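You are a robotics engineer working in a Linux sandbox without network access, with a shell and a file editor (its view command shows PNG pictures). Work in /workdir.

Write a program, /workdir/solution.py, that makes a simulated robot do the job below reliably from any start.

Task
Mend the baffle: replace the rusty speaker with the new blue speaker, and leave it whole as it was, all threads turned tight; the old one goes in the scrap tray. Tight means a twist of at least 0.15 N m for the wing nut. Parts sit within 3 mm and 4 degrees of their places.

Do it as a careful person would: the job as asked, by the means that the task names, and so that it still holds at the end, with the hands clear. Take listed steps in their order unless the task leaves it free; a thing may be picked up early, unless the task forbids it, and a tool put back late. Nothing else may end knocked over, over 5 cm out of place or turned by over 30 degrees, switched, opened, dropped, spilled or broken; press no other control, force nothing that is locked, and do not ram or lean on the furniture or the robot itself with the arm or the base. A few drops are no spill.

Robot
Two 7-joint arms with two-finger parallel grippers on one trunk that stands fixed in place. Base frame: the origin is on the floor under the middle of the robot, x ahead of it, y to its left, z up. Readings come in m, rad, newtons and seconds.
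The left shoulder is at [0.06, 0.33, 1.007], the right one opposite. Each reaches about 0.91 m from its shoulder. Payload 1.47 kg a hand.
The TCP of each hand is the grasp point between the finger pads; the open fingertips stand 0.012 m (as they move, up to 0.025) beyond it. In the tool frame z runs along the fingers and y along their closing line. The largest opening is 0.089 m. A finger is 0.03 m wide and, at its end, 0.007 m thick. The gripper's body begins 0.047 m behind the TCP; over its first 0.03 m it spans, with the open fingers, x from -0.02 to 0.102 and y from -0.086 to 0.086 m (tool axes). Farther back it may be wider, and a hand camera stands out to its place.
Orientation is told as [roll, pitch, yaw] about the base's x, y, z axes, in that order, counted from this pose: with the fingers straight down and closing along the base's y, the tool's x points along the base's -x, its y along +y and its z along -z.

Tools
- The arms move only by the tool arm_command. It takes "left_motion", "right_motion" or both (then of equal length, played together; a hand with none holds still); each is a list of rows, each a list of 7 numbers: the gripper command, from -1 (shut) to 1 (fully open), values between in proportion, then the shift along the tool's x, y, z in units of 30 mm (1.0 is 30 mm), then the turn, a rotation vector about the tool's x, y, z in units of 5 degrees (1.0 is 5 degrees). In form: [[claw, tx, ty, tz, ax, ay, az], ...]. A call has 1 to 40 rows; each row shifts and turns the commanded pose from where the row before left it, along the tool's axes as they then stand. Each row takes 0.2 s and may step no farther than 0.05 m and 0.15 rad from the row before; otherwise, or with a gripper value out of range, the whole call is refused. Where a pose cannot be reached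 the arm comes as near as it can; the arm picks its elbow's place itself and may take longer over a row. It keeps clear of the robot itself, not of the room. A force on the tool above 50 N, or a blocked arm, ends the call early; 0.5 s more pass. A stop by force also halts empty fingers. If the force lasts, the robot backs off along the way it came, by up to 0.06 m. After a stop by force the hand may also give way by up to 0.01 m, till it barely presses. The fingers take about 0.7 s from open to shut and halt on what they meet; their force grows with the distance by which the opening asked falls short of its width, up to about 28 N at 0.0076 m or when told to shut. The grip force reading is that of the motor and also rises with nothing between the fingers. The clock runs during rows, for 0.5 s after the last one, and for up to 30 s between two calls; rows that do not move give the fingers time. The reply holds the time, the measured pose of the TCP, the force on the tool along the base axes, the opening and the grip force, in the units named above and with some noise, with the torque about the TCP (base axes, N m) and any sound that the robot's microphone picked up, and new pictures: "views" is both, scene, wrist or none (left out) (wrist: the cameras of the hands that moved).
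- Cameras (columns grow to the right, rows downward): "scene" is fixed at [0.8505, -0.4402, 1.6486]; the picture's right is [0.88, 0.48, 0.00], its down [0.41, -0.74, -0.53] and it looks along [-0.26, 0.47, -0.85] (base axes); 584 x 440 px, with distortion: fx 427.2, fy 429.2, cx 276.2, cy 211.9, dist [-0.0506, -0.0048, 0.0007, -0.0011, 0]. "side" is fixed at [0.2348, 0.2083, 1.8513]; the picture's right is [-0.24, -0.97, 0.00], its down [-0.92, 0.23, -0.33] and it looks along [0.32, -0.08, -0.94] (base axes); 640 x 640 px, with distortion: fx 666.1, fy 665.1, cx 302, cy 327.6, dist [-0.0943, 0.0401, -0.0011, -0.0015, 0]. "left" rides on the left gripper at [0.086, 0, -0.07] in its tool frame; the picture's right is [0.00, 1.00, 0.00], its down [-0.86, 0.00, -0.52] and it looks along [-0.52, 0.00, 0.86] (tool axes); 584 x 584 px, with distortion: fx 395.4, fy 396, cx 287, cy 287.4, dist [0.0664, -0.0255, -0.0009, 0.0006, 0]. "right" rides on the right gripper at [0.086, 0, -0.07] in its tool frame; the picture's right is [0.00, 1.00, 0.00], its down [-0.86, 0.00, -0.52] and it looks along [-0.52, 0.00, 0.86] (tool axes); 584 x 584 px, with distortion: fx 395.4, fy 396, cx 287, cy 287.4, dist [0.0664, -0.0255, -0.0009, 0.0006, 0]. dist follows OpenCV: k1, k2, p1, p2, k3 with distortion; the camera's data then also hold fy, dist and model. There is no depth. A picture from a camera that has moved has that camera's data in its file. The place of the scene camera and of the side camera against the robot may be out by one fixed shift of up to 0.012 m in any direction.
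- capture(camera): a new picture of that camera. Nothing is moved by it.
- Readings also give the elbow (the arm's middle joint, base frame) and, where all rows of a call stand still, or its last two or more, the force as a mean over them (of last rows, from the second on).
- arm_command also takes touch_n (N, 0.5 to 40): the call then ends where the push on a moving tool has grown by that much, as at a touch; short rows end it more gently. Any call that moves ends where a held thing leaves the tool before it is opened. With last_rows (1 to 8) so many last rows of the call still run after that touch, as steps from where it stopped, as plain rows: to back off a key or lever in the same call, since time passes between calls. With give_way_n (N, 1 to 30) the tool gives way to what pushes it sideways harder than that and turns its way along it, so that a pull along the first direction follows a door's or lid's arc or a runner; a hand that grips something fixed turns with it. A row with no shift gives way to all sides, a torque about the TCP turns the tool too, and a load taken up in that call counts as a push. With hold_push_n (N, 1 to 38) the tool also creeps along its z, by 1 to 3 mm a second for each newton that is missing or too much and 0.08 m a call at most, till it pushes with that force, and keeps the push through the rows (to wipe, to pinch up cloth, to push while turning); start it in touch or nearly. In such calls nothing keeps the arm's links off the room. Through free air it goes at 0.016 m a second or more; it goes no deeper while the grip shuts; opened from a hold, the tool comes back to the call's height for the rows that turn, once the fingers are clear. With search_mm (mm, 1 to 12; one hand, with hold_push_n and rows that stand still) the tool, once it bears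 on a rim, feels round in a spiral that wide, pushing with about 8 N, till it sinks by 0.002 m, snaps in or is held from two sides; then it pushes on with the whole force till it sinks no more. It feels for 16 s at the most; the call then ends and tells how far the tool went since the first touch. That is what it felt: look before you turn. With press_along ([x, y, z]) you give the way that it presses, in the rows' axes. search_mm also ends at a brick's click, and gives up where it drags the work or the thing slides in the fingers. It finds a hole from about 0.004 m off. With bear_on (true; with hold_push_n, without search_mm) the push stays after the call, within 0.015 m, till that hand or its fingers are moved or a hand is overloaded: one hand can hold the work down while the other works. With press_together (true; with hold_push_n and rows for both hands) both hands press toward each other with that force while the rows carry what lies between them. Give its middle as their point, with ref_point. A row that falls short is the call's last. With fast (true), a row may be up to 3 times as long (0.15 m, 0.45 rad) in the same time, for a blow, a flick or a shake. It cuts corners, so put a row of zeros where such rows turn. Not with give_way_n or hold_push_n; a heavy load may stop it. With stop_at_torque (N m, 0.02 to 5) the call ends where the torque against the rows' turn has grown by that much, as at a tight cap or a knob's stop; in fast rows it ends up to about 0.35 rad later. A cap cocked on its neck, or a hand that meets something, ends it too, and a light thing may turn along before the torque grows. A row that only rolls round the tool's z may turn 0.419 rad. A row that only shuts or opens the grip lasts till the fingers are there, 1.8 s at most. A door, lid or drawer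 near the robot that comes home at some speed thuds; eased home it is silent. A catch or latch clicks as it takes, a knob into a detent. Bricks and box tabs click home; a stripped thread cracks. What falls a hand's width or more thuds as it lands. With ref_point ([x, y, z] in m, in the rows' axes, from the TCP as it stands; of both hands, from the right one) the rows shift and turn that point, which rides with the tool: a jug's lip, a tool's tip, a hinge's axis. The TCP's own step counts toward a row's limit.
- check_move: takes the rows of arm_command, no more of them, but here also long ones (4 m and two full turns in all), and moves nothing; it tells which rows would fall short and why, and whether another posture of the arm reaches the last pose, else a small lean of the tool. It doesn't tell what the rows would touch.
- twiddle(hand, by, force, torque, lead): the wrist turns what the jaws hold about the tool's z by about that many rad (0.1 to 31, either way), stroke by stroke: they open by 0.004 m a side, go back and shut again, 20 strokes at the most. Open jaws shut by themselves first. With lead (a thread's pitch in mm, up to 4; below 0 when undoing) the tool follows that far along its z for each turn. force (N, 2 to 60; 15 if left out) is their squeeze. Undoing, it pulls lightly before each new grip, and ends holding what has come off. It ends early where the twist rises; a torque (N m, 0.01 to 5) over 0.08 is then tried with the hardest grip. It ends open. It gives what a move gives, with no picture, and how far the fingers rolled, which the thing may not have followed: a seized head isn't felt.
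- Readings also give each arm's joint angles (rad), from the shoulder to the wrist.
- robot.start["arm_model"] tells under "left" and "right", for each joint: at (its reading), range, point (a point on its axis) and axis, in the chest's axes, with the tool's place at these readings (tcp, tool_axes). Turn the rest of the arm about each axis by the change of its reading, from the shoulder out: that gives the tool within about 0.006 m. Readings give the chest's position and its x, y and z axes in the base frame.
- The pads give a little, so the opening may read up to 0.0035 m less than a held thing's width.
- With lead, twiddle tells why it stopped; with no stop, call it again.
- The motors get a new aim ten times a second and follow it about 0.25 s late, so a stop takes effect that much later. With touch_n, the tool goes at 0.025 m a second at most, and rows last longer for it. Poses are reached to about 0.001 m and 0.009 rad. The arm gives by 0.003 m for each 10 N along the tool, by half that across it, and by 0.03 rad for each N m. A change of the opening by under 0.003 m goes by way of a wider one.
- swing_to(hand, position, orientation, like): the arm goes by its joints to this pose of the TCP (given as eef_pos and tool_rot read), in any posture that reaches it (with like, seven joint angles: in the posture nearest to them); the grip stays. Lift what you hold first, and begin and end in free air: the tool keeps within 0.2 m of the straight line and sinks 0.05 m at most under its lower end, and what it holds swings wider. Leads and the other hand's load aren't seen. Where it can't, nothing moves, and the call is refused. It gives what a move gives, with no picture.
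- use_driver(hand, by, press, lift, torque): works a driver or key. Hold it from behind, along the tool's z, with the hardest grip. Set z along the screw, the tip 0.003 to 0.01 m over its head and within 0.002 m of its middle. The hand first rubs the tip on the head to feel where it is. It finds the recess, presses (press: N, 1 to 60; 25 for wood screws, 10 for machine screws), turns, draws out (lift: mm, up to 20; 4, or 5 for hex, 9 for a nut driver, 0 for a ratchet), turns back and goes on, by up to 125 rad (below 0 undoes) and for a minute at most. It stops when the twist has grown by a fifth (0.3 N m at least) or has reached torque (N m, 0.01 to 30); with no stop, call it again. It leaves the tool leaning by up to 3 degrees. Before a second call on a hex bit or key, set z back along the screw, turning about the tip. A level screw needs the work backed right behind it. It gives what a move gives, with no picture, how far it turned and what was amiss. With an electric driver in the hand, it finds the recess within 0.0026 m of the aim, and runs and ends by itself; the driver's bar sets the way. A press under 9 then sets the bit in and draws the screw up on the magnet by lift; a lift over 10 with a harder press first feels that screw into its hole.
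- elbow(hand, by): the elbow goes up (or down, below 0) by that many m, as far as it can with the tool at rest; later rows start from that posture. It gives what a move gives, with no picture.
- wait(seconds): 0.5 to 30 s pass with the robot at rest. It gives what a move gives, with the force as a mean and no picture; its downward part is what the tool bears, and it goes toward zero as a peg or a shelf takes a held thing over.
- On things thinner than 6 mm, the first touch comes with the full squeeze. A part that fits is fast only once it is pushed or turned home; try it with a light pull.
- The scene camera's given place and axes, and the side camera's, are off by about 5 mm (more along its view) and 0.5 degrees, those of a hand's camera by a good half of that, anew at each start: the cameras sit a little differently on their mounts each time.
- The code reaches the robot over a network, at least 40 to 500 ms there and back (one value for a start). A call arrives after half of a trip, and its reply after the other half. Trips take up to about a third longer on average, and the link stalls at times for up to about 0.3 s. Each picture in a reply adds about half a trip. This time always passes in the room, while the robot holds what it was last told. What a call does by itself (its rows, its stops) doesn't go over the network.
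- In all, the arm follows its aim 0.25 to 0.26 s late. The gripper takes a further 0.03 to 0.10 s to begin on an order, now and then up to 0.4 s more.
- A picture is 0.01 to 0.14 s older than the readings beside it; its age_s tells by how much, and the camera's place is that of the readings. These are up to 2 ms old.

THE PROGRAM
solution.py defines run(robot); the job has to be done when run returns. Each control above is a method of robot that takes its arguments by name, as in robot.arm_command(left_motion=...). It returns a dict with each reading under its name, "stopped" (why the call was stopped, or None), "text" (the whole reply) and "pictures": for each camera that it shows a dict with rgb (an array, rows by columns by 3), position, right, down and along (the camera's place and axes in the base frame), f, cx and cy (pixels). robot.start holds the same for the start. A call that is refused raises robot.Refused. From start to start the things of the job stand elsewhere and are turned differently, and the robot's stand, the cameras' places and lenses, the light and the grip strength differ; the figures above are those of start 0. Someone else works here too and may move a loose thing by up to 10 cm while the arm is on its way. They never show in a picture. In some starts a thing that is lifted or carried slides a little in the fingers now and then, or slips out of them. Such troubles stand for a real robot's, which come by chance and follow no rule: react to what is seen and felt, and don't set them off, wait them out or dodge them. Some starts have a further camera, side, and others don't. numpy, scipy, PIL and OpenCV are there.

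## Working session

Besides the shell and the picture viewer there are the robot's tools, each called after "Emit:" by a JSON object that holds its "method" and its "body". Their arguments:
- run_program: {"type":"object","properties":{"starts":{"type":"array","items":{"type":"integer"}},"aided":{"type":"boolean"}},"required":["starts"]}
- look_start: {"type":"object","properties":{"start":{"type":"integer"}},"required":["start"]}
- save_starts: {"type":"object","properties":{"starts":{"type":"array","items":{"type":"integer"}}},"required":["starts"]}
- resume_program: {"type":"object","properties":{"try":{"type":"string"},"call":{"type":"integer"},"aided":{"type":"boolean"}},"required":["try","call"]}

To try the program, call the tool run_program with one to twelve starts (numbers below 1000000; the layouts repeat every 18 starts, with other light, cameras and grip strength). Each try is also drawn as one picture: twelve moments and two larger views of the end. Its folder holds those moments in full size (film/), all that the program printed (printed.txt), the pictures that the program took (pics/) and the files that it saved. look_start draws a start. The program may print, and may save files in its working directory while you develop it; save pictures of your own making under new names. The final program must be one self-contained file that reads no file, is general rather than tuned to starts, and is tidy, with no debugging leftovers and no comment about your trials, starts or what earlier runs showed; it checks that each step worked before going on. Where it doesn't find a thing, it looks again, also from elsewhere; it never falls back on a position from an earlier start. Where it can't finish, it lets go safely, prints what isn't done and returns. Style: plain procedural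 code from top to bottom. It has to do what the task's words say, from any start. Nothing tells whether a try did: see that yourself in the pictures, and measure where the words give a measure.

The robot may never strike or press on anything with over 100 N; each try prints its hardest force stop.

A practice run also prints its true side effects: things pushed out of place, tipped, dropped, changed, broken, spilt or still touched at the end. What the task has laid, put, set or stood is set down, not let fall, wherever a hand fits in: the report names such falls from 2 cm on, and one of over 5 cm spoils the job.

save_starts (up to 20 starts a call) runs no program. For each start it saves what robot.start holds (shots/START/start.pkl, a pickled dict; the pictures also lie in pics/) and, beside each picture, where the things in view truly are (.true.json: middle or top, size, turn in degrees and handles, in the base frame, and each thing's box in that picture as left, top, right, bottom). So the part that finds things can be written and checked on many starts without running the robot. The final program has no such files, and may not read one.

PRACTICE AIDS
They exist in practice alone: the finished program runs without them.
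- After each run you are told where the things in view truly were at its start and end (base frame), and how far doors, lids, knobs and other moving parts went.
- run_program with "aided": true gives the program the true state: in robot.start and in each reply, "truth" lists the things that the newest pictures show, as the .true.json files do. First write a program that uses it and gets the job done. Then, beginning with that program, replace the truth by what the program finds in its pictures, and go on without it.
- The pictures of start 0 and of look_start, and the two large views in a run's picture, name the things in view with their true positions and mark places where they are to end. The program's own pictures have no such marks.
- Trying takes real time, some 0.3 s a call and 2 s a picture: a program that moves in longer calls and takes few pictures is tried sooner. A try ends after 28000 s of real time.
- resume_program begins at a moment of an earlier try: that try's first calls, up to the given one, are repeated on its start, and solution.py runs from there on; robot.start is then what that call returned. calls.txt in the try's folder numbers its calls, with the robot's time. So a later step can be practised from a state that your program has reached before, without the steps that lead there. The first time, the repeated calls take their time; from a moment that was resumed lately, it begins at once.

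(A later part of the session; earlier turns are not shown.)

```bash
cd /workdir; cat dev/p3_job.py
```

```text
# ---------------------------------------------------------------- getting ready
# Each step looks first. It returns True when it finds its work done; else it works on it and is called again.

def on_board(height, offset=(0, 0), yaw=0.0):
    return seen['board'] @ pose_of([*offset, height], yaw)


def survey():
    start = world['robot'].start
    for hand in SIDES:
        unfold(hand)
    views = [make_view(name, picture, start) for name, picture in start['pictures'].items()] + fixed_views()
    for name in ('board', 'tray', 'blue speaker'):
        seen[name] = table_wide(views, name)[0]
        log('survey', name, desc(seen[name]), true(views[-1], name))  #DEV
    find('left', 'blue speaker')
    world['home'] = find('left', 'board')
    world['view of home'] = world['view']
    return True


def outline(pose, half, corners):
    angles = np.arange(0, 2 * np.pi, np.pi / 24)
    points = np.c_[np.cos(angles), np.sin(angles), 0 * angles]
    return at(pose, half * (points / abs(points).max(1, keepdims=True) if corners else points))


def working_place(board):
    """The nearest place for the board where the upright hand reaches every nut, clear of the other things."""
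    x, y = grid(0.12, 0.005)
    shifts = np.stack([x, y, 0 * x], -1).reshape(-1, 1, 3)
    wrists = at(board, [[*np.multiply(corner, offset), 0.07 + WRIST] for corner in CORNERS for offset in (STUD_SPACING, PARKING)])
    short = np.linalg.norm(wrists + shifts - shoulder('left'), axis=2).max(1) - REACH + 0.014
    loose = [name for name in ('blue speaker', 'ring') if name in seen and apart(seen[name][:3, 3], board[:3, 3]) > BOARD_HALF]
    others = np.concatenate([outline(seen['tray'], TRAY_HALF, True), *[outline(seen[name], RING_OUTER, False) for name in loose]])
    beyond = abs(at(np.linalg.inv(board), others - shifts)[..., :2]) - BOARD_HALF
    gap = np.linalg.norm(np.maximum(beyond, 0), axis=2).min(1)
    cost = np.linalg.norm(shifts[:, 0], axis=1) + 10 * np.maximum(short, 0) + 5 * np.maximum(0.016 - gap, 0)
    return pose_of(shifts[cost.argmin(), 0]) @ board


def magnet_grasp(hand, speaker, goal, turn=0.0):
    """The tool's pose on a speaker's magnet, leaning as much as it takes to reach the goal too."""
    tops = [over_table(pose[:3, 3], CARRY_HEIGHTS['speaker'] + MAGNET_GRIP) for pose in (speaker, goal)]
    lean = max(least_lean(hand, top) for top in tops) / np.cos(turn)
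    heading = bearing(hand, speaker[:3, 3]) + turn - yaw_of(speaker)
    return speaker @ pose_of(UP * (MAGNET_GRIP + 0.01 * lean), heading, (0, -lean, 0)) @ DOWN


def slide_board(goal):
    """Slides the board by the magnet of the speaker that sits in it."""
    pick_up('left', 'board', magnet_grasp('left', on_board(RECESS_FLOOR), goal), WIDEST)
    way = goal[:3, 3] - seen['board'][:3, 3]
    play_in_grip = 0.002 * way / np.linalg.norm(way)
    move('left', tool_for('left', pose_of(play_in_grip) @ goal), step=0.004, touch_n=35)
    release('left', WIDEST)
    seen['board'] = pose_of(over_table(seen['board'][:3, 3], 0), yaw_of(seen['board']))
    find('left', 'board')


def find_board():
    """Looks at the board; if someone else has moved it, the place where it belongs moves along."""
    before, board = seen['board'], find('left', 'board')
    if apart(before[:3, 3], board[:3, 3]) > 0.02:
        world['home'] = board @ between(before, world['home'])
    return board


def board_in_reach(slack=0.008):
    board = find_board()
    goal = working_place(board)
    log('working place', desc(goal))  #DEV
    if apart(goal[:3, 3], board[:3, 3]) < slack:
        return True
    slide_board(goal)
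    return False


def calibrate():
    """Measures the table's height by touch, the left camera's place on its mount, and how the old label lies."""
    middle = on_board(WOOD_TOP)[:3, 3]
    views = []
    for back, turns in ((0.19, (-2.3, -0.8, 0.8, 2.3)), (0.13, (2.3, 0.8, -0.8, -2.3))):
        for turn, aside in zip(turns, (0.04, -0.04, 0.04, -0.04)):
            views.append(look('left', at(pointing('left', middle, turn), [-0.03, aside, 0]), back, turn))
    board, agree = fit(views, 'board', seen['board'], np.add(FLAT, [0, 0, 0.01, 0, 0, 0]), (25, 14, 7, 3))
    log('calibrate', desc(board), agree, true(views[0], 'board'))  #DEV
    if agree < 0.7:
        find('left', 'board')
        return False
    seen['board'] = board
    travel('left', on_board(WOOD_TOP + finger_length(0) + 0.012, -PARKING[::-1], -np.pi / 2) @ DOWN, 0)
    if not shift('left', -UP * 0.024, step=0.001, touch_n=2):
        raise Setback('the board is not under the fingers')
    table = tool('left')[2, 3] - finger_length(0) - WOOD_TOP
    if abs(table - board[2, 3]) > 0.009:
        raise Setback('the fingers met something other than the board')
    world['table'] = table
    seen['board'], _ = fit(views, 'board', raised(board, table - board[2, 3]), FLAT)
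    mount['left'] = views[0]['error']
    home = confirm(world['view of home'], 'board', raised(world['home'], table - world['home'][2, 3]))
    world['home'] = world['home'] if home is None else home
    seen['rusty speaker'], _ = fit(views, 'rusty speaker', on_board(RECESS_FLOOR), [0.002, 0.002, 0, 0, 0, 0], (3, 3))
    seen['ring'] = on_board(RING_SEAT)
    world['label'] = label_print(views[4:], seen['rusty speaker'])
    log('calibrated', desc(seen['board']), agree, (mount['left'] * 1000).round(1), desc(seen['rusty speaker']))  #DEV
    return True


# ---------------------------------------------------------------- wing nuts

def stud_of(corner):
    return on_board(STUD_TOP, np.multiply(corner, STUD_SPACING))[:3, 3]


def parking(corner):
    """Where the nut of that corner waits, on the near or far strip of the board, with its x pointing to its side."""
    return on_board(WOOD_TOP, PARKING * corner, corner[1] * np.pi / 2)


def wings_toward(nut, heading):
    """A nut's pose, counted from the wing that points nearer to that heading."""
    return pose_of(nut[:3, 3], heading + wrap(yaw_of(nut) - heading, np.pi))


def close_view(place, heading):
    travel('left', pose_of(over_table(place, 0.09), heading) @ DOWN, WING_CLEAR)
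    return snap('left')


def nut_on(corner):
    """The pose of the nut on that corner's stud, or None."""
    stud = stud_of(corner)
    view = close_view(stud, bearing('left', stud))
    nut, overlap = fit_nut([view], [pose_of(stud - UP * 0.011, yaw) for yaw in np.arange(6) * np.pi / 6], [UP], stud)
    log('  nut on', corner, desc(nut), 'overlap %.2f' % overlap, true(view, 'wing nut', stud))  #DEV
    if overlap < 0.25:
        return None
    return pose_of(over_table(stud, np.clip(nut[2, 3] + 0.001 - world['table'], NUT_SEAT, NUT_FREE)), yaw_of(nut))


def nut_at(place):
    """The pose of a nut that stands upright near that pose, or None."""
    view = close_view(place[:3, 3], yaw_of(place))
    spots = brass_spots(view, place[:3, 3], 0.03, place[2, 3] + 0.007)
    if not spots:
        log('  no nut at', desc(place), true(view, 'wing nut'))  #DEV
        return None
    guesses = [pose_of(middle - UP * 0.007, yaw) for middle in spots for yaw in np.arange(6) * np.pi / 6]
    nut, overlap = fit_nut([view], guesses, np.eye(3)[:2])
    log('  nut at', desc(nut), 'overlap %.2f' % overlap, true(view, 'wing nut', place[:3, 3]))  #DEV
    return wings_toward(nut, yaw_of(place)) if overlap > 0.72 else None


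def stray_spots(corner):
    """Where brass shows around a corner of the board, but for the studs and the other corners' parking places."""
    taken = [stud_of(other) for other in CORNERS] + [parking(other)[:3, 3] for other in CORNERS if other != corner]
    for turn in (0, 2.1, -2.1):
        middle = at(pointing('left', parking(corner)[:3, 3], turn), [0.03, 0, 0])
        view = look('left', middle, 0.22, turn)
        for level in (WOOD_TOP, 0):
            for place in brass_spots(view, middle, 0.2, world['table'] + level + 0.007):
                offset = at(np.linalg.inv(seen['board']), place)[:2]
                if (max(abs(offset)) < BOARD_HALF) == (level > 0) and all(apart(place, other) > 0.012 for other in taken):
                    yield pose_of(over_table(place, level), yaw_of(seen['board']) + np.arctan2(offset[1], offset[0]))


def loose_nut(corner):
    """The pose of a corner's nut that is off its stud: at its parking place, or wherever it has got to."""
    nut, strays = nut_at(parking(corner)), stray_spots(corner)
    while nut is None:
        place = next(strays, None)
        if place is None:
            raise Setback('a wing nut is nowhere to be seen')
        nut = nut_at(place)
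    return nut


def turns_between(nut, height):
    """How many half turns a nut on its thread is from that height."""
    return abs(nut[2, 3] - world['table'] - height) / (PITCH / 2)


def straddle(nut, turn=0.0):
    """Takes a nut's wings loosely between the fingers, with the wrist near that turn."""
    heading = yaw_of(wings_toward(nut, bearing('left', nut[:3, 3]) + turn))
    travel('left', pose_of(nut[:3, 3] + UP * WING_GRIP, heading) @ DOWN, WING_CLEAR)
    grip('left', SLOT)


def work_nut(nut, way, strokes, torque):
    """Turns a nut by half turns (way 1 undoes it). Returns its new pose, and whether the twist rose to that torque."""
    straddle(nut)
    place, stopped = nut[:3, 3] + UP * WING_GRIP, None
    for stroke in range(strokes):
        if stroke:
            back = route('left', pointing('left', place, -way * STROKE), 0.052)
            play('left', [(WING_CLEAR, pose) for pose in [aim['left'], *back, back[-1]]] + [(SLOT, back[-1])], fast=True)
        place[2] = world['table'] + WING_GRIP + np.clip(place[2] + way * PITCH / 2 - WING_GRIP - world['table'], NUT_SEAT, NUT_FREE)
        for _ in range(3):
            stopped = move('left', pointing('left', place, way * STROKE), 0.052, SLOT, stop_at_torque=torque)
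            if stopped is None or 'torque' in stopped:
                break
        nut = pose_of(place - UP * WING_GRIP, yaw_of(tool('left') @ DOWN) - way * 0.2)
        if stopped:
            break
    grip('left', WING_CLEAR)
    if stopped and 'torque' not in stopped:
        raise Setback('a wing nut cannot be turned')
    log('  strokes', stroke + 1, stopped)  #DEV
    return nut, bool(stopped)


def bring_nut(nut, goal):
    """Grips a nut by its hub, with the camera over the wing that its x points to, and carries it over the goal."""
    grasp = raised(nut, HUB_GRIP) @ DOWN
    travel('left', raised(grasp, max(aim['left'][2, 3] - grasp[2, 3], 0)), WING_CLEAR)
    grip('left', NARROW)
    move('left', grasp, step=0.003, touch_n=4)
    take_hold('left', 'wing nut', nut)
    load['left']['hold'][1, 3] = 0
    if apart(nut[:3, 3], goal[:3, 3]) > 0.055:
        load['left']['height'] = world['table'] + CARRY_HEIGHTS['ring']
    lift('left', 5)
    carry('left', goal)


def park_nut(nut, corner):
    bring_nut(nut, parking(corner))
    lower('left', parking(corner), 2)
    release('left', NARROW)
    shift('left', UP * 0.025)


def remove_nut(corner):
    if not board_in_reach(0.02):
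        return False
    nut = nut_on(corner)
    if nut is not None:
        nut, jammed = work_nut(nut, 1, min(round(turns_between(nut, NUT_FREE)) + 6, 15), 0.7)
        if jammed:
            raise Setback('a wing nut does not come loose')
        park_nut(wings_toward(pose_of(over_table(nut[:3, 3], NUT_FREE), yaw_of(nut)), yaw_of(parking(corner))), corner)
    nut = loose_nut(corner)
    if apart(nut[:3, 3], parking(corner)[:3, 3]) < 0.01:
        return True
    park_nut(nut, corner)
    return False


def put_nut_on(corner):
    nut = loose_nut(corner)
    if apart(nut[:3, 3], parking(corner)[:3, 3]) > 0.01:
        park_nut(nut, corner)
        nut = loose_nut(corner)
    goal = pose_of(over_table(stud_of(corner), NUT_FREE), yaw_of(nut))
    bring_nut(nut, goal)
    gap = lower('left', goal, 2.5, 0.011)
    if gap > 0.002:
        gap = feel_in('left', goal, 5, 3)
    log('  nut gap %.1f' % (gap * 1000))  #DEV
    if abs(gap) > 0.002:
        raise Setback('a wing nut does not go on its stud')
    release('left', WING_CLEAR)


def start_nut(corner):
    """Puts a nut on its stud and runs it down to just above the ring, which one nut alone would tip."""
    if not board_in_reach(0.02):
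        return False
    nut = nut_on(corner)
    if nut is None:
        put_nut_on(corner)
        nut = nut_on(corner)
    if nut is None:
        return False
    work_nut(nut, -1, max(int(turns_between(nut, NUT_SEAT) - 1), 1), SNUG)
    nut = nut_on(corner)
    return nut is not None and nut[2, 3] < world['table'] + NUT_FREE - 0.0015


def seat_nut(corner):
    """Runs a nut down till it bears on the ring."""
    find_board()
    nut = nut_on(corner)
    if nut is None:
        start_nut(corner)
        return False
    return work_nut(nut, -1, 8, SNUG)[1]


def steady_twist():
    """The twist with which the resting hand bears on a nut."""
    twists = []
    for _ in range(3):
        world['reading'] = world['robot'].wait(seconds=0.5)
        world['calls'] += 1  #DEV
        twists.append(world['reading']['left_ft_torque'][2])
    return np.median(twists)


def tighten_nut(corner):
    """Turns a seated nut on in small steps till it is tight, and says whether it hardly moved for that."""
    find_board()
    nut = nut_on(corner)
    if nut is None:
        seat_nut(corner)
        return False
    place = over_table(nut[:3, 3], NUT_SEAT - 0.0005)
    straddle(pose_of(place, yaw_of(nut)), 0.9)
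    twists = []
    for turn in np.arange(turn_of('left', aim['left']) - 0.15, -2.3, -0.15):
        move('left', pointing('left', place + UP * WING_GRIP, turn))
        twists.append(steady_twist())
        tight = sum(twist >= TIGHT for twist in twists) == 2
        if tight or world['reading']['left_opening'] > 0.016:
            break
    grip('left', WING_CLEAR)
    log('  TWISTS', corner, *['%.2f' % t for t in twists])  #DEV
    return tight and len(twists) <= 5


def tighten_nuts():
    """Goes round all nuts crosswise, as one may ease another."""
    return all([tighten_nut(corner) for corner in CORNERS])


# ---------------------------------------------------------------- the ring

def tab_grasp(ring):
    return ring @ pose_of([-TAB_RADIUS, 0, TAB_GRIP], np.pi / 2) @ DOWN


def free_place():
    """A bare place on the table, within reach and beside the board, on which the ring can wait."""
    blue = find('left', 'blue speaker')
    views = [world['view'], look('left', over_table(blue[:3, 3] + [-0.03, 0.2, 0], 0), 0.3)] + fixed_views()
    return barest_place(views)


def barest_place(views):
    middle, half, cell = shoulder('left') + [0.5, 0.1, 0], 0.5, 0.005
    bare = np.max([weight * np.prod(from_above([view], kind, middle, half, world['table'], cell), 0)
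                   for view in views for kind, weight in (('mat', 1.0), ('blue', 0.96))], 0)
    x, y = grid(half, cell)
    points = np.stack([x + middle[0], y + middle[1], np.full_like(x, world['table'])], -1)
    from_board = abs(at(np.linalg.inv(seen['board']), points)[..., :2]).max(2) - BOARD_HALF
    from_others = [abs(at(np.linalg.inv(seen['tray']), points)[..., :2]).max(2) - TRAY_HALF - 0.015,
                   np.linalg.norm(points - seen['blue speaker'][:3, 3], axis=2) - SPEAKER_RADIUS,
                   *[np.linalg.norm(points - place[:3, 3], axis=2) - 0.03 for place in world['bad places']]]
    bare = np.where(np.min([from_board, *from_others], 0) < 0.012, -9, bare).astype(np.float32)
    detour = 0.03 * from_board + np.maximum(points[..., 0] - seen['board'][0, 3] - 0.05, 0)
    u, v = grid(0.125, cell)
    choices = []
    for yaw in np.arange(-0.3, 1.2, 0.1):
        along, across = u * np.cos(yaw) + v * np.sin(yaw), v * np.cos(yaw) - u * np.sin(yaw)
        lugs = np.hypot(abs(along) - STUD_SPACING, abs(across) - STUD_SPACING) < 0.02
        footprint = (lugs | (np.hypot(u, v) < RING_OUTER + 0.01)).astype(np.float32)
        cost = 1 - cv2.filter2D(bare, -1, footprint / footprint.sum(), borderType=cv2.BORDER_CONSTANT) + detour
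        wrists = points + at(tab_grasp(pose_of(UP * CARRY_HEIGHTS['ring'], yaw)), -UP * WRIST) - shoulder('left')
        cost += 10 * np.maximum(np.linalg.norm(wrists, axis=2) - REACH + 0.005, 0)
        cost += 0.02 * abs(yaw - np.arctan2(wrists[..., 1], wrists[..., 0]))
        best = np.unravel_index(cost.argmin(), cost.shape)
        choices.append((cost[best], pose_of(points[best], yaw)))
    cost, place = min(choices, key=lambda choice: choice[0])
    log('free place', desc(place), cost)  #DEV
    cv2.imwrite('free.png', cv2.circle(np.clip(55 + bare * 200, 0, 255).astype(np.uint8), tuple(int(c) for c in (place[:2, 3] - middle[:2] + half) / cell), 18, 100))  #DEV
    if cost > 0.3:
        raise Setback('there is no free place for the ring')
    return place


def remove_ring():
    ring = find('left', 'ring')
    if ring[2, 3] < world['table'] + 0.005 and tilt_of(ring) < 0.05:
        return True
    goal = free_place()
    pick_up('left', 'ring', tab_grasp(ring), NARROW)
    lift('left', 9)
    measure_hold('left')
    carry('left', goal)
    measure_hold('left')
    if lower('left', goal, 3) > 0.005:
        world['bad places'].append(goal)
        raise Setback('the ring does not reach the table')
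    release('left', NARROW)
    return False


def sits(part, goal):
    miss = between(goal, part)
    return np.linalg.norm(miss[:3, 3]) < 0.0025 and np.linalg.norm(rotvec_of(miss)) < np.radians(2.5)


def fit_ring():
    find_board()
    ring = find('left', 'ring')
    goal = on_board(RING_SEAT)
    if sits(ring, squared_up(goal, yaw_of(ring))):
        return True
    pick_up('left', 'ring', tab_grasp(ring), NARROW)
    lift('left', 9)
    measure_hold('left')
    carry('left', goal)
    measure_hold('left')
    over_studs = STUD_TOP - RING_SEAT + 0.004
    for _ in range(5):
        move('left', tool_for('left', raised(goal, over_studs + 0.004)), step=0.005, touch_n=6)
        check_hold('left')
        measure_hold('left')
        gap = lower('left', goal, 3, over_studs)
        if gap > 0.003:
            gap = feel_in('left', goal, 4, 3)
        ring = measure_hold('left')
        log('  ring gap %.1f' % (gap * 1000), desc(between(goal, ring)))  #DEV
        if ring[2, 3] - goal[2, 3] < 0.004 and tilt_of(ring) < 0.05:
            release('left', NARROW)
            return False
    raise Setback('the ring does not go on its studs')


# ---------------------------------------------------------------- the speakers

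def scrap_old_speaker():
    name = 'rusty speaker'
    leans = {hand: max(least_lean(hand, over_table(seen[thing][:3, 3], 0.135)) for thing in (name, 'tray')) for hand in SIDES}
    hand = 'left' if leans['left'] <= max(leans['right'], 0.3) else 'right'
    if hand not in mount:
        board = find_board()
        view = look(hand, board[:3, 3])
        if fit([view], 'board', board, np.zeros(6), (25, 14, 7, 3))[1] > 0.7:
            mount[hand] = view['error']
        log('right camera', mount.get(hand))  #DEV
    tray = find(hand, 'tray')
    speaker = find(hand, name)
    offset = between(tray, speaker)[:3, 3]
    if max(abs(offset[:2])) < 0.03 and offset[2] < TRAY_FLOOR + 0.005:
        return True
    pick_up(hand, name, magnet_grasp(hand, speaker, tray), WIDEST)
    lift(hand, 14)
    yaw = yaw_of(measure_hold(hand)) - turn_of(hand, aim[hand]) + bearing(hand, tray[:3, 3]) - bearing(hand, speaker[:3, 3])
    goal = pose_of(over_table(tray[:3, 3], TRAY_FLOOR), yaw)
    carry(hand, goal)
    measure_hold(hand)
    if lower(hand, goal, 3.5) > 0.005:
        raise Setback('the rusty speaker does not reach the floor of the tray')
    release(hand, WIDEST)
    return False


def with_label(speaker):
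    """A speaker's pose, turned so that its label lies in it as the old label lay on the board."""
    turn, match = label_turn(label_print([world['view']], speaker), world['label'])
    log('  label %.1f match %.2f' % (np.degrees(turn), match))  #DEV
    return speaker @ pose_of(yaw=turn) if match > 0.5 else speaker


def fit_new_speaker():
    name = 'blue speaker'
    find_board()
    speaker = seen[name] = with_label(find('left', name))
    goal = on_board(RECESS_FLOOR)
    if sits(speaker, goal):
        return True
    twist = wrap(yaw_of(goal) - yaw_of(speaker) - bearing('left', goal[:3, 3]) + bearing('left', speaker[:3, 3]))
    grasp = magnet_grasp('left', speaker, goal, np.clip(twist, -2.7, 2.7) - twist)
    while stretch('left', raised(goal, 0.036) @ between(speaker, grasp)) > REACH and abs(twist) > 0.1:
        goal, twist = goal @ pose_of(yaw=-0.2 * twist), 0.8 * twist
    pick_up('left', name, grasp, WIDEST)
    lift('left', 14)
    measure_hold('left')
    carry('left', goal)
    load['left']['hold'] = between(tool('left'), with_label(measure_hold('left')))
    gap = lower('left', goal, 3)
    if gap > 0.003:
        gap = feel_in('left', goal, 6, 4)
    log('  speaker gap %.1f' % (gap * 1000))  #DEV
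    if gap > 0.003:
        raise Setback('the blue speaker does not go into the recess')
    release('left', WIDEST)
    return False


# ---------------------------------------------------------------- the job

def put_board_back():
    board, home = find_board(), world['home']
    if apart(board[:3, 3], home[:3, 3]) < 0.004 and abs(wrap(yaw_of(board) - yaw_of(home))) < 0.1:
        return True
    slide_board(pose_of(over_table(home[:3, 3], 0), yaw_of(home)))
    return False


def inspect():
    """Checks that the ring has stayed in its place, and the rusty speaker in the tray."""
    find_board()
    ring = find('left', 'ring')
    log('inspect', desc(between(seen['board'], ring)))  #DEV
    return sits(ring, squared_up(on_board(RING_SEAT), yaw_of(ring))) and scrap_old_speaker()


def finish(step, arguments):
    """Calls a step till it finds its work done, and says whether it came to that."""
    for _ in range(7):
        log('=====', step.__name__, arguments)  #DEV
        try:
            if step(*arguments):
                return True
        except (Setback, world['robot'].Refused) as setback:
            print('Setback:', setback)
            log('SETBACK', setback)  #DEV
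            for hand in SIDES:
                back_off(hand)
    return False


def run(robot):
    world.update(robot=robot, reading=robot.start, table=NOMINAL_TABLE)
    world['fixed cameras'] = [name for name in robot.start['pictures'] if name not in SIDES]
    world['bad places'] = []
    for hand in SIDES:
        aim[hand], jaws[hand] = tool(hand), WIDEST
    steps = [('find the parts', survey), ('bring the board within reach', board_in_reach), ('measure the board', calibrate),
             *[('take the wing nuts off', remove_nut, corner) for corner in CORNERS],
             ('take the ring off', remove_ring), ('scrap the rusty speaker', scrap_old_speaker),
             ('fit the blue speaker', fit_new_speaker), ('put the ring on', fit_ring),
             *[('put the wing nuts on', start_nut, corner) for corner in CORNERS],
             *[('run the wing nuts down', seat_nut, corner) for corner in CORNERS], ('tighten the wing nuts', tighten_nuts),
             ('put the board back', put_board_back), ('see that all parts sit right', inspect)]
    while steps and finish(steps[0][1], steps[0][2:]):
        del steps[0]
    for hand in SIDES:
        back_off(hand)
        move(hand, rest_pose(hand), 0.04, WIDEST)
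    print('Not done: ' + '; '.join(dict.fromkeys(step[0] for step in steps)) if steps else 'The baffle is mended.')
```

```bash
cd /workdir/runs; cat 017_start55/printed.txt; grep -v "^ *[0-9]*     \." 017_start55/log.txt | tail -40
```

```text
RESULT nut (-1, -1) True
RESULT nut (1, 1) True
RESULT nut (-1, 1) True
RESULT nut (1, -1) True
NUTS parked 4 []
Setback: the ring is not in the fingers
RESULT ring True
NUTS ring out 0.149 4 []
NUTS rusty 0.072 True 4 []
NUTS rusty 0.050 True 4 []
Setback: the rusty speaker is no longer where it was
NUTS rusty 0.159 True 4 []
NUTS blue 0.057 True 4 []
NUTS blue 0.099 True 4 []
NUTS blue 0.029 True 4 []
Setback: the ring is not in the fingers
RESULT ring back True
NUTS ring in 0.174 4 []
RESULT put on (-1, -1) True
RESULT put on (1, 1) True
RESULT put on (-1, 1) True
RESULT put on (1, -1) True
 1303 ===== fit_ring ()
 1307   fit board (583.3 96.3 739.8 y-0.3 t0.0) agree 1.00 from (583.1 96.5 739.8 y-0.3 t0.0) [#661 true 584 97 foot 740 y-90.0 t0]
 1311   fit ring (587.2 261.9 875.7 y0.3 t13.5) agree 0.14 from (587.5 265.9 871.4 y2.0 t0.5) [#664 true 582 316 foot 739 y-86.0 t12]
 1311   fit ring (598.5 271.4 877.0 y-1.7 t15.4) agree 0.19 from (587.5 265.9 871.4 y2.0 t0.5) [#664 true 582 316 foot 739 y-86.0 t12]
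 1311   fit ring (581.6 314.4 756.3 y3.9 t11.7) agree 0.97 from (575.5 313.9 739.8 y0.0 t0.0) [#664 true 582 316 foot 739 y-86.0 t12]
 1316   fit ring (581.5 313.8 756.8 y3.9 t11.5) agree 0.98 from (573.6 310.4 739.8 y0.0 t0.0) [#667 true 582 316 foot 739 y-86.0 t12]
 1325   fit ring (582.5 312.9 757.0 y3.9 t11.5) agree 0.98 from (581.5 313.8 756.8 y3.9 t11.5) [#671 true 582 316 foot 739 y-86.0 t12]
 1338   fit ring (581.8 312.8 877.7 y3.9 t11.7) agree 1.00 from (582.0 313.0 878.4 y3.8 t11.7) [#677 true 582 316 foot 858 y-86.0 t12]
 1338   hold changed by [-0.2 -0.  -0.7] [0.1 0.8 0.2]
 1344   fit ring (583.0 94.6 874.9 y-0.7 t0.6) agree 0.98 from (583.7 94.4 875.0 y-0.4 t0.1) [#681 true 583 95 foot 875 y-91.0 t0]
 1344   hold changed by [-0.6  0.1 -0.1] [-0.1  0.7 -0.3]
 1350   fit ring (583.0 96.4 797.9 y-0.3 t0.4) agree 0.92 from (583.0 96.6 797.6 y-0.3 t0.0) [#684 true 583 97 foot 797 y-90.0 t0]
 1350   hold changed by [-0.  -0.2  0.3] [-0.4 -0.2  0. ]
 1375   fit ring (581.3 96.1 772.1 y0.2 t0.6) agree 0.94 from (581.0 96.4 773.2 y0.6 t0.8) [#689 true 581 97 foot 772 y-90.0 t1]
 1375   hold changed by [ 0.3 -0.4 -1.1] [ 0.9 -0.  -0.4]
 1375   ring gap 1.4 (-1.9 -0.2 0.3 y0.5 t0.6)
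 1378 ===== fit_ring ()
 1384   fit board (581.5 95.7 739.8 y0.1 t0.0) agree 1.00 from (583.3 96.3 739.8 y-0.3 t0.0) [#694 true 582 96 foot 740 y-90.0 t0]
 1387   fit ring (580.6 96.2 770.6 y0.1 t0.2) agree 0.98 from (581.3 96.1 772.1 y0.2 t0.6) [#697 true 581 96 foot 772 y-90.0 t0]
 1391   fit board (581.4 95.8 739.8 y0.1 t0.0) agree 1.00 from (581.5 95.7 739.8 y0.1 t0.0) [#700 true 582 96 foot 740 y-90.0 t0]
 1391 ===== <lambda> ()
 1399   nut on (-1, -1) (512.2 26.4 812.6 y147.7 t0.0) overlap 0.64 [#704]
 1399 ===== <lambda> ()
 1408   nut on (1, 1) (650.6 165.2 777.8 y0.0 t0.0) overlap 0.00 [#709]
 1418   nut at (684.8 142.7 769.8 y90.0 t0.0) overlap 0.93 [#714 true 685 143 foot 770 y90.0 t0]
 1441   nut gap -0.8
 1443 ===== <lambda> ()
 1446   nut on (1, 1) (650.6 165.2 781.6 y88.9 t0.0) overlap 0.87 [#727 true 649 166 foot 780 y90.0 t0]
 1446 ===== <lambda> ()
 1455   nut on (-1, 1) (512.0 165.0 777.8 y0.0 t0.0) overlap 0.00 [#732]
 1465   nut at (475.8 143.4 769.8 y94.2 t0.0) overlap 0.91 [#737 true 476 144 foot 770 y94.0 t0]
 1485   nut gap -0.7
 1487 ===== <lambda> ()
 1490   nut on (-1, 1) (512.0 165.0 782.1 y98.6 t0.0) overlap 0.79 [#750 true 510 165 foot 780 y94.0 t0]
 1490 ===== <lambda> ()
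 1500   nut on (1, -1) (650.8 26.6 777.8 y0.0 t0.0) overlap 0.00 [#755]
 1509   nut at (683.3 50.1 769.8 y93.2 t0.0) overlap 0.93 [#760 true 684 50 foot 770 y93.0 t0]
 1528   nut gap -0.6
 1530 ===== <lambda> ()
 1533   nut on (1, -1) (650.8 26.6 780.4 y93.1 t0.0) overlap 0.88 [#773 true 650 27 foot 780 y93.0 t0]
```

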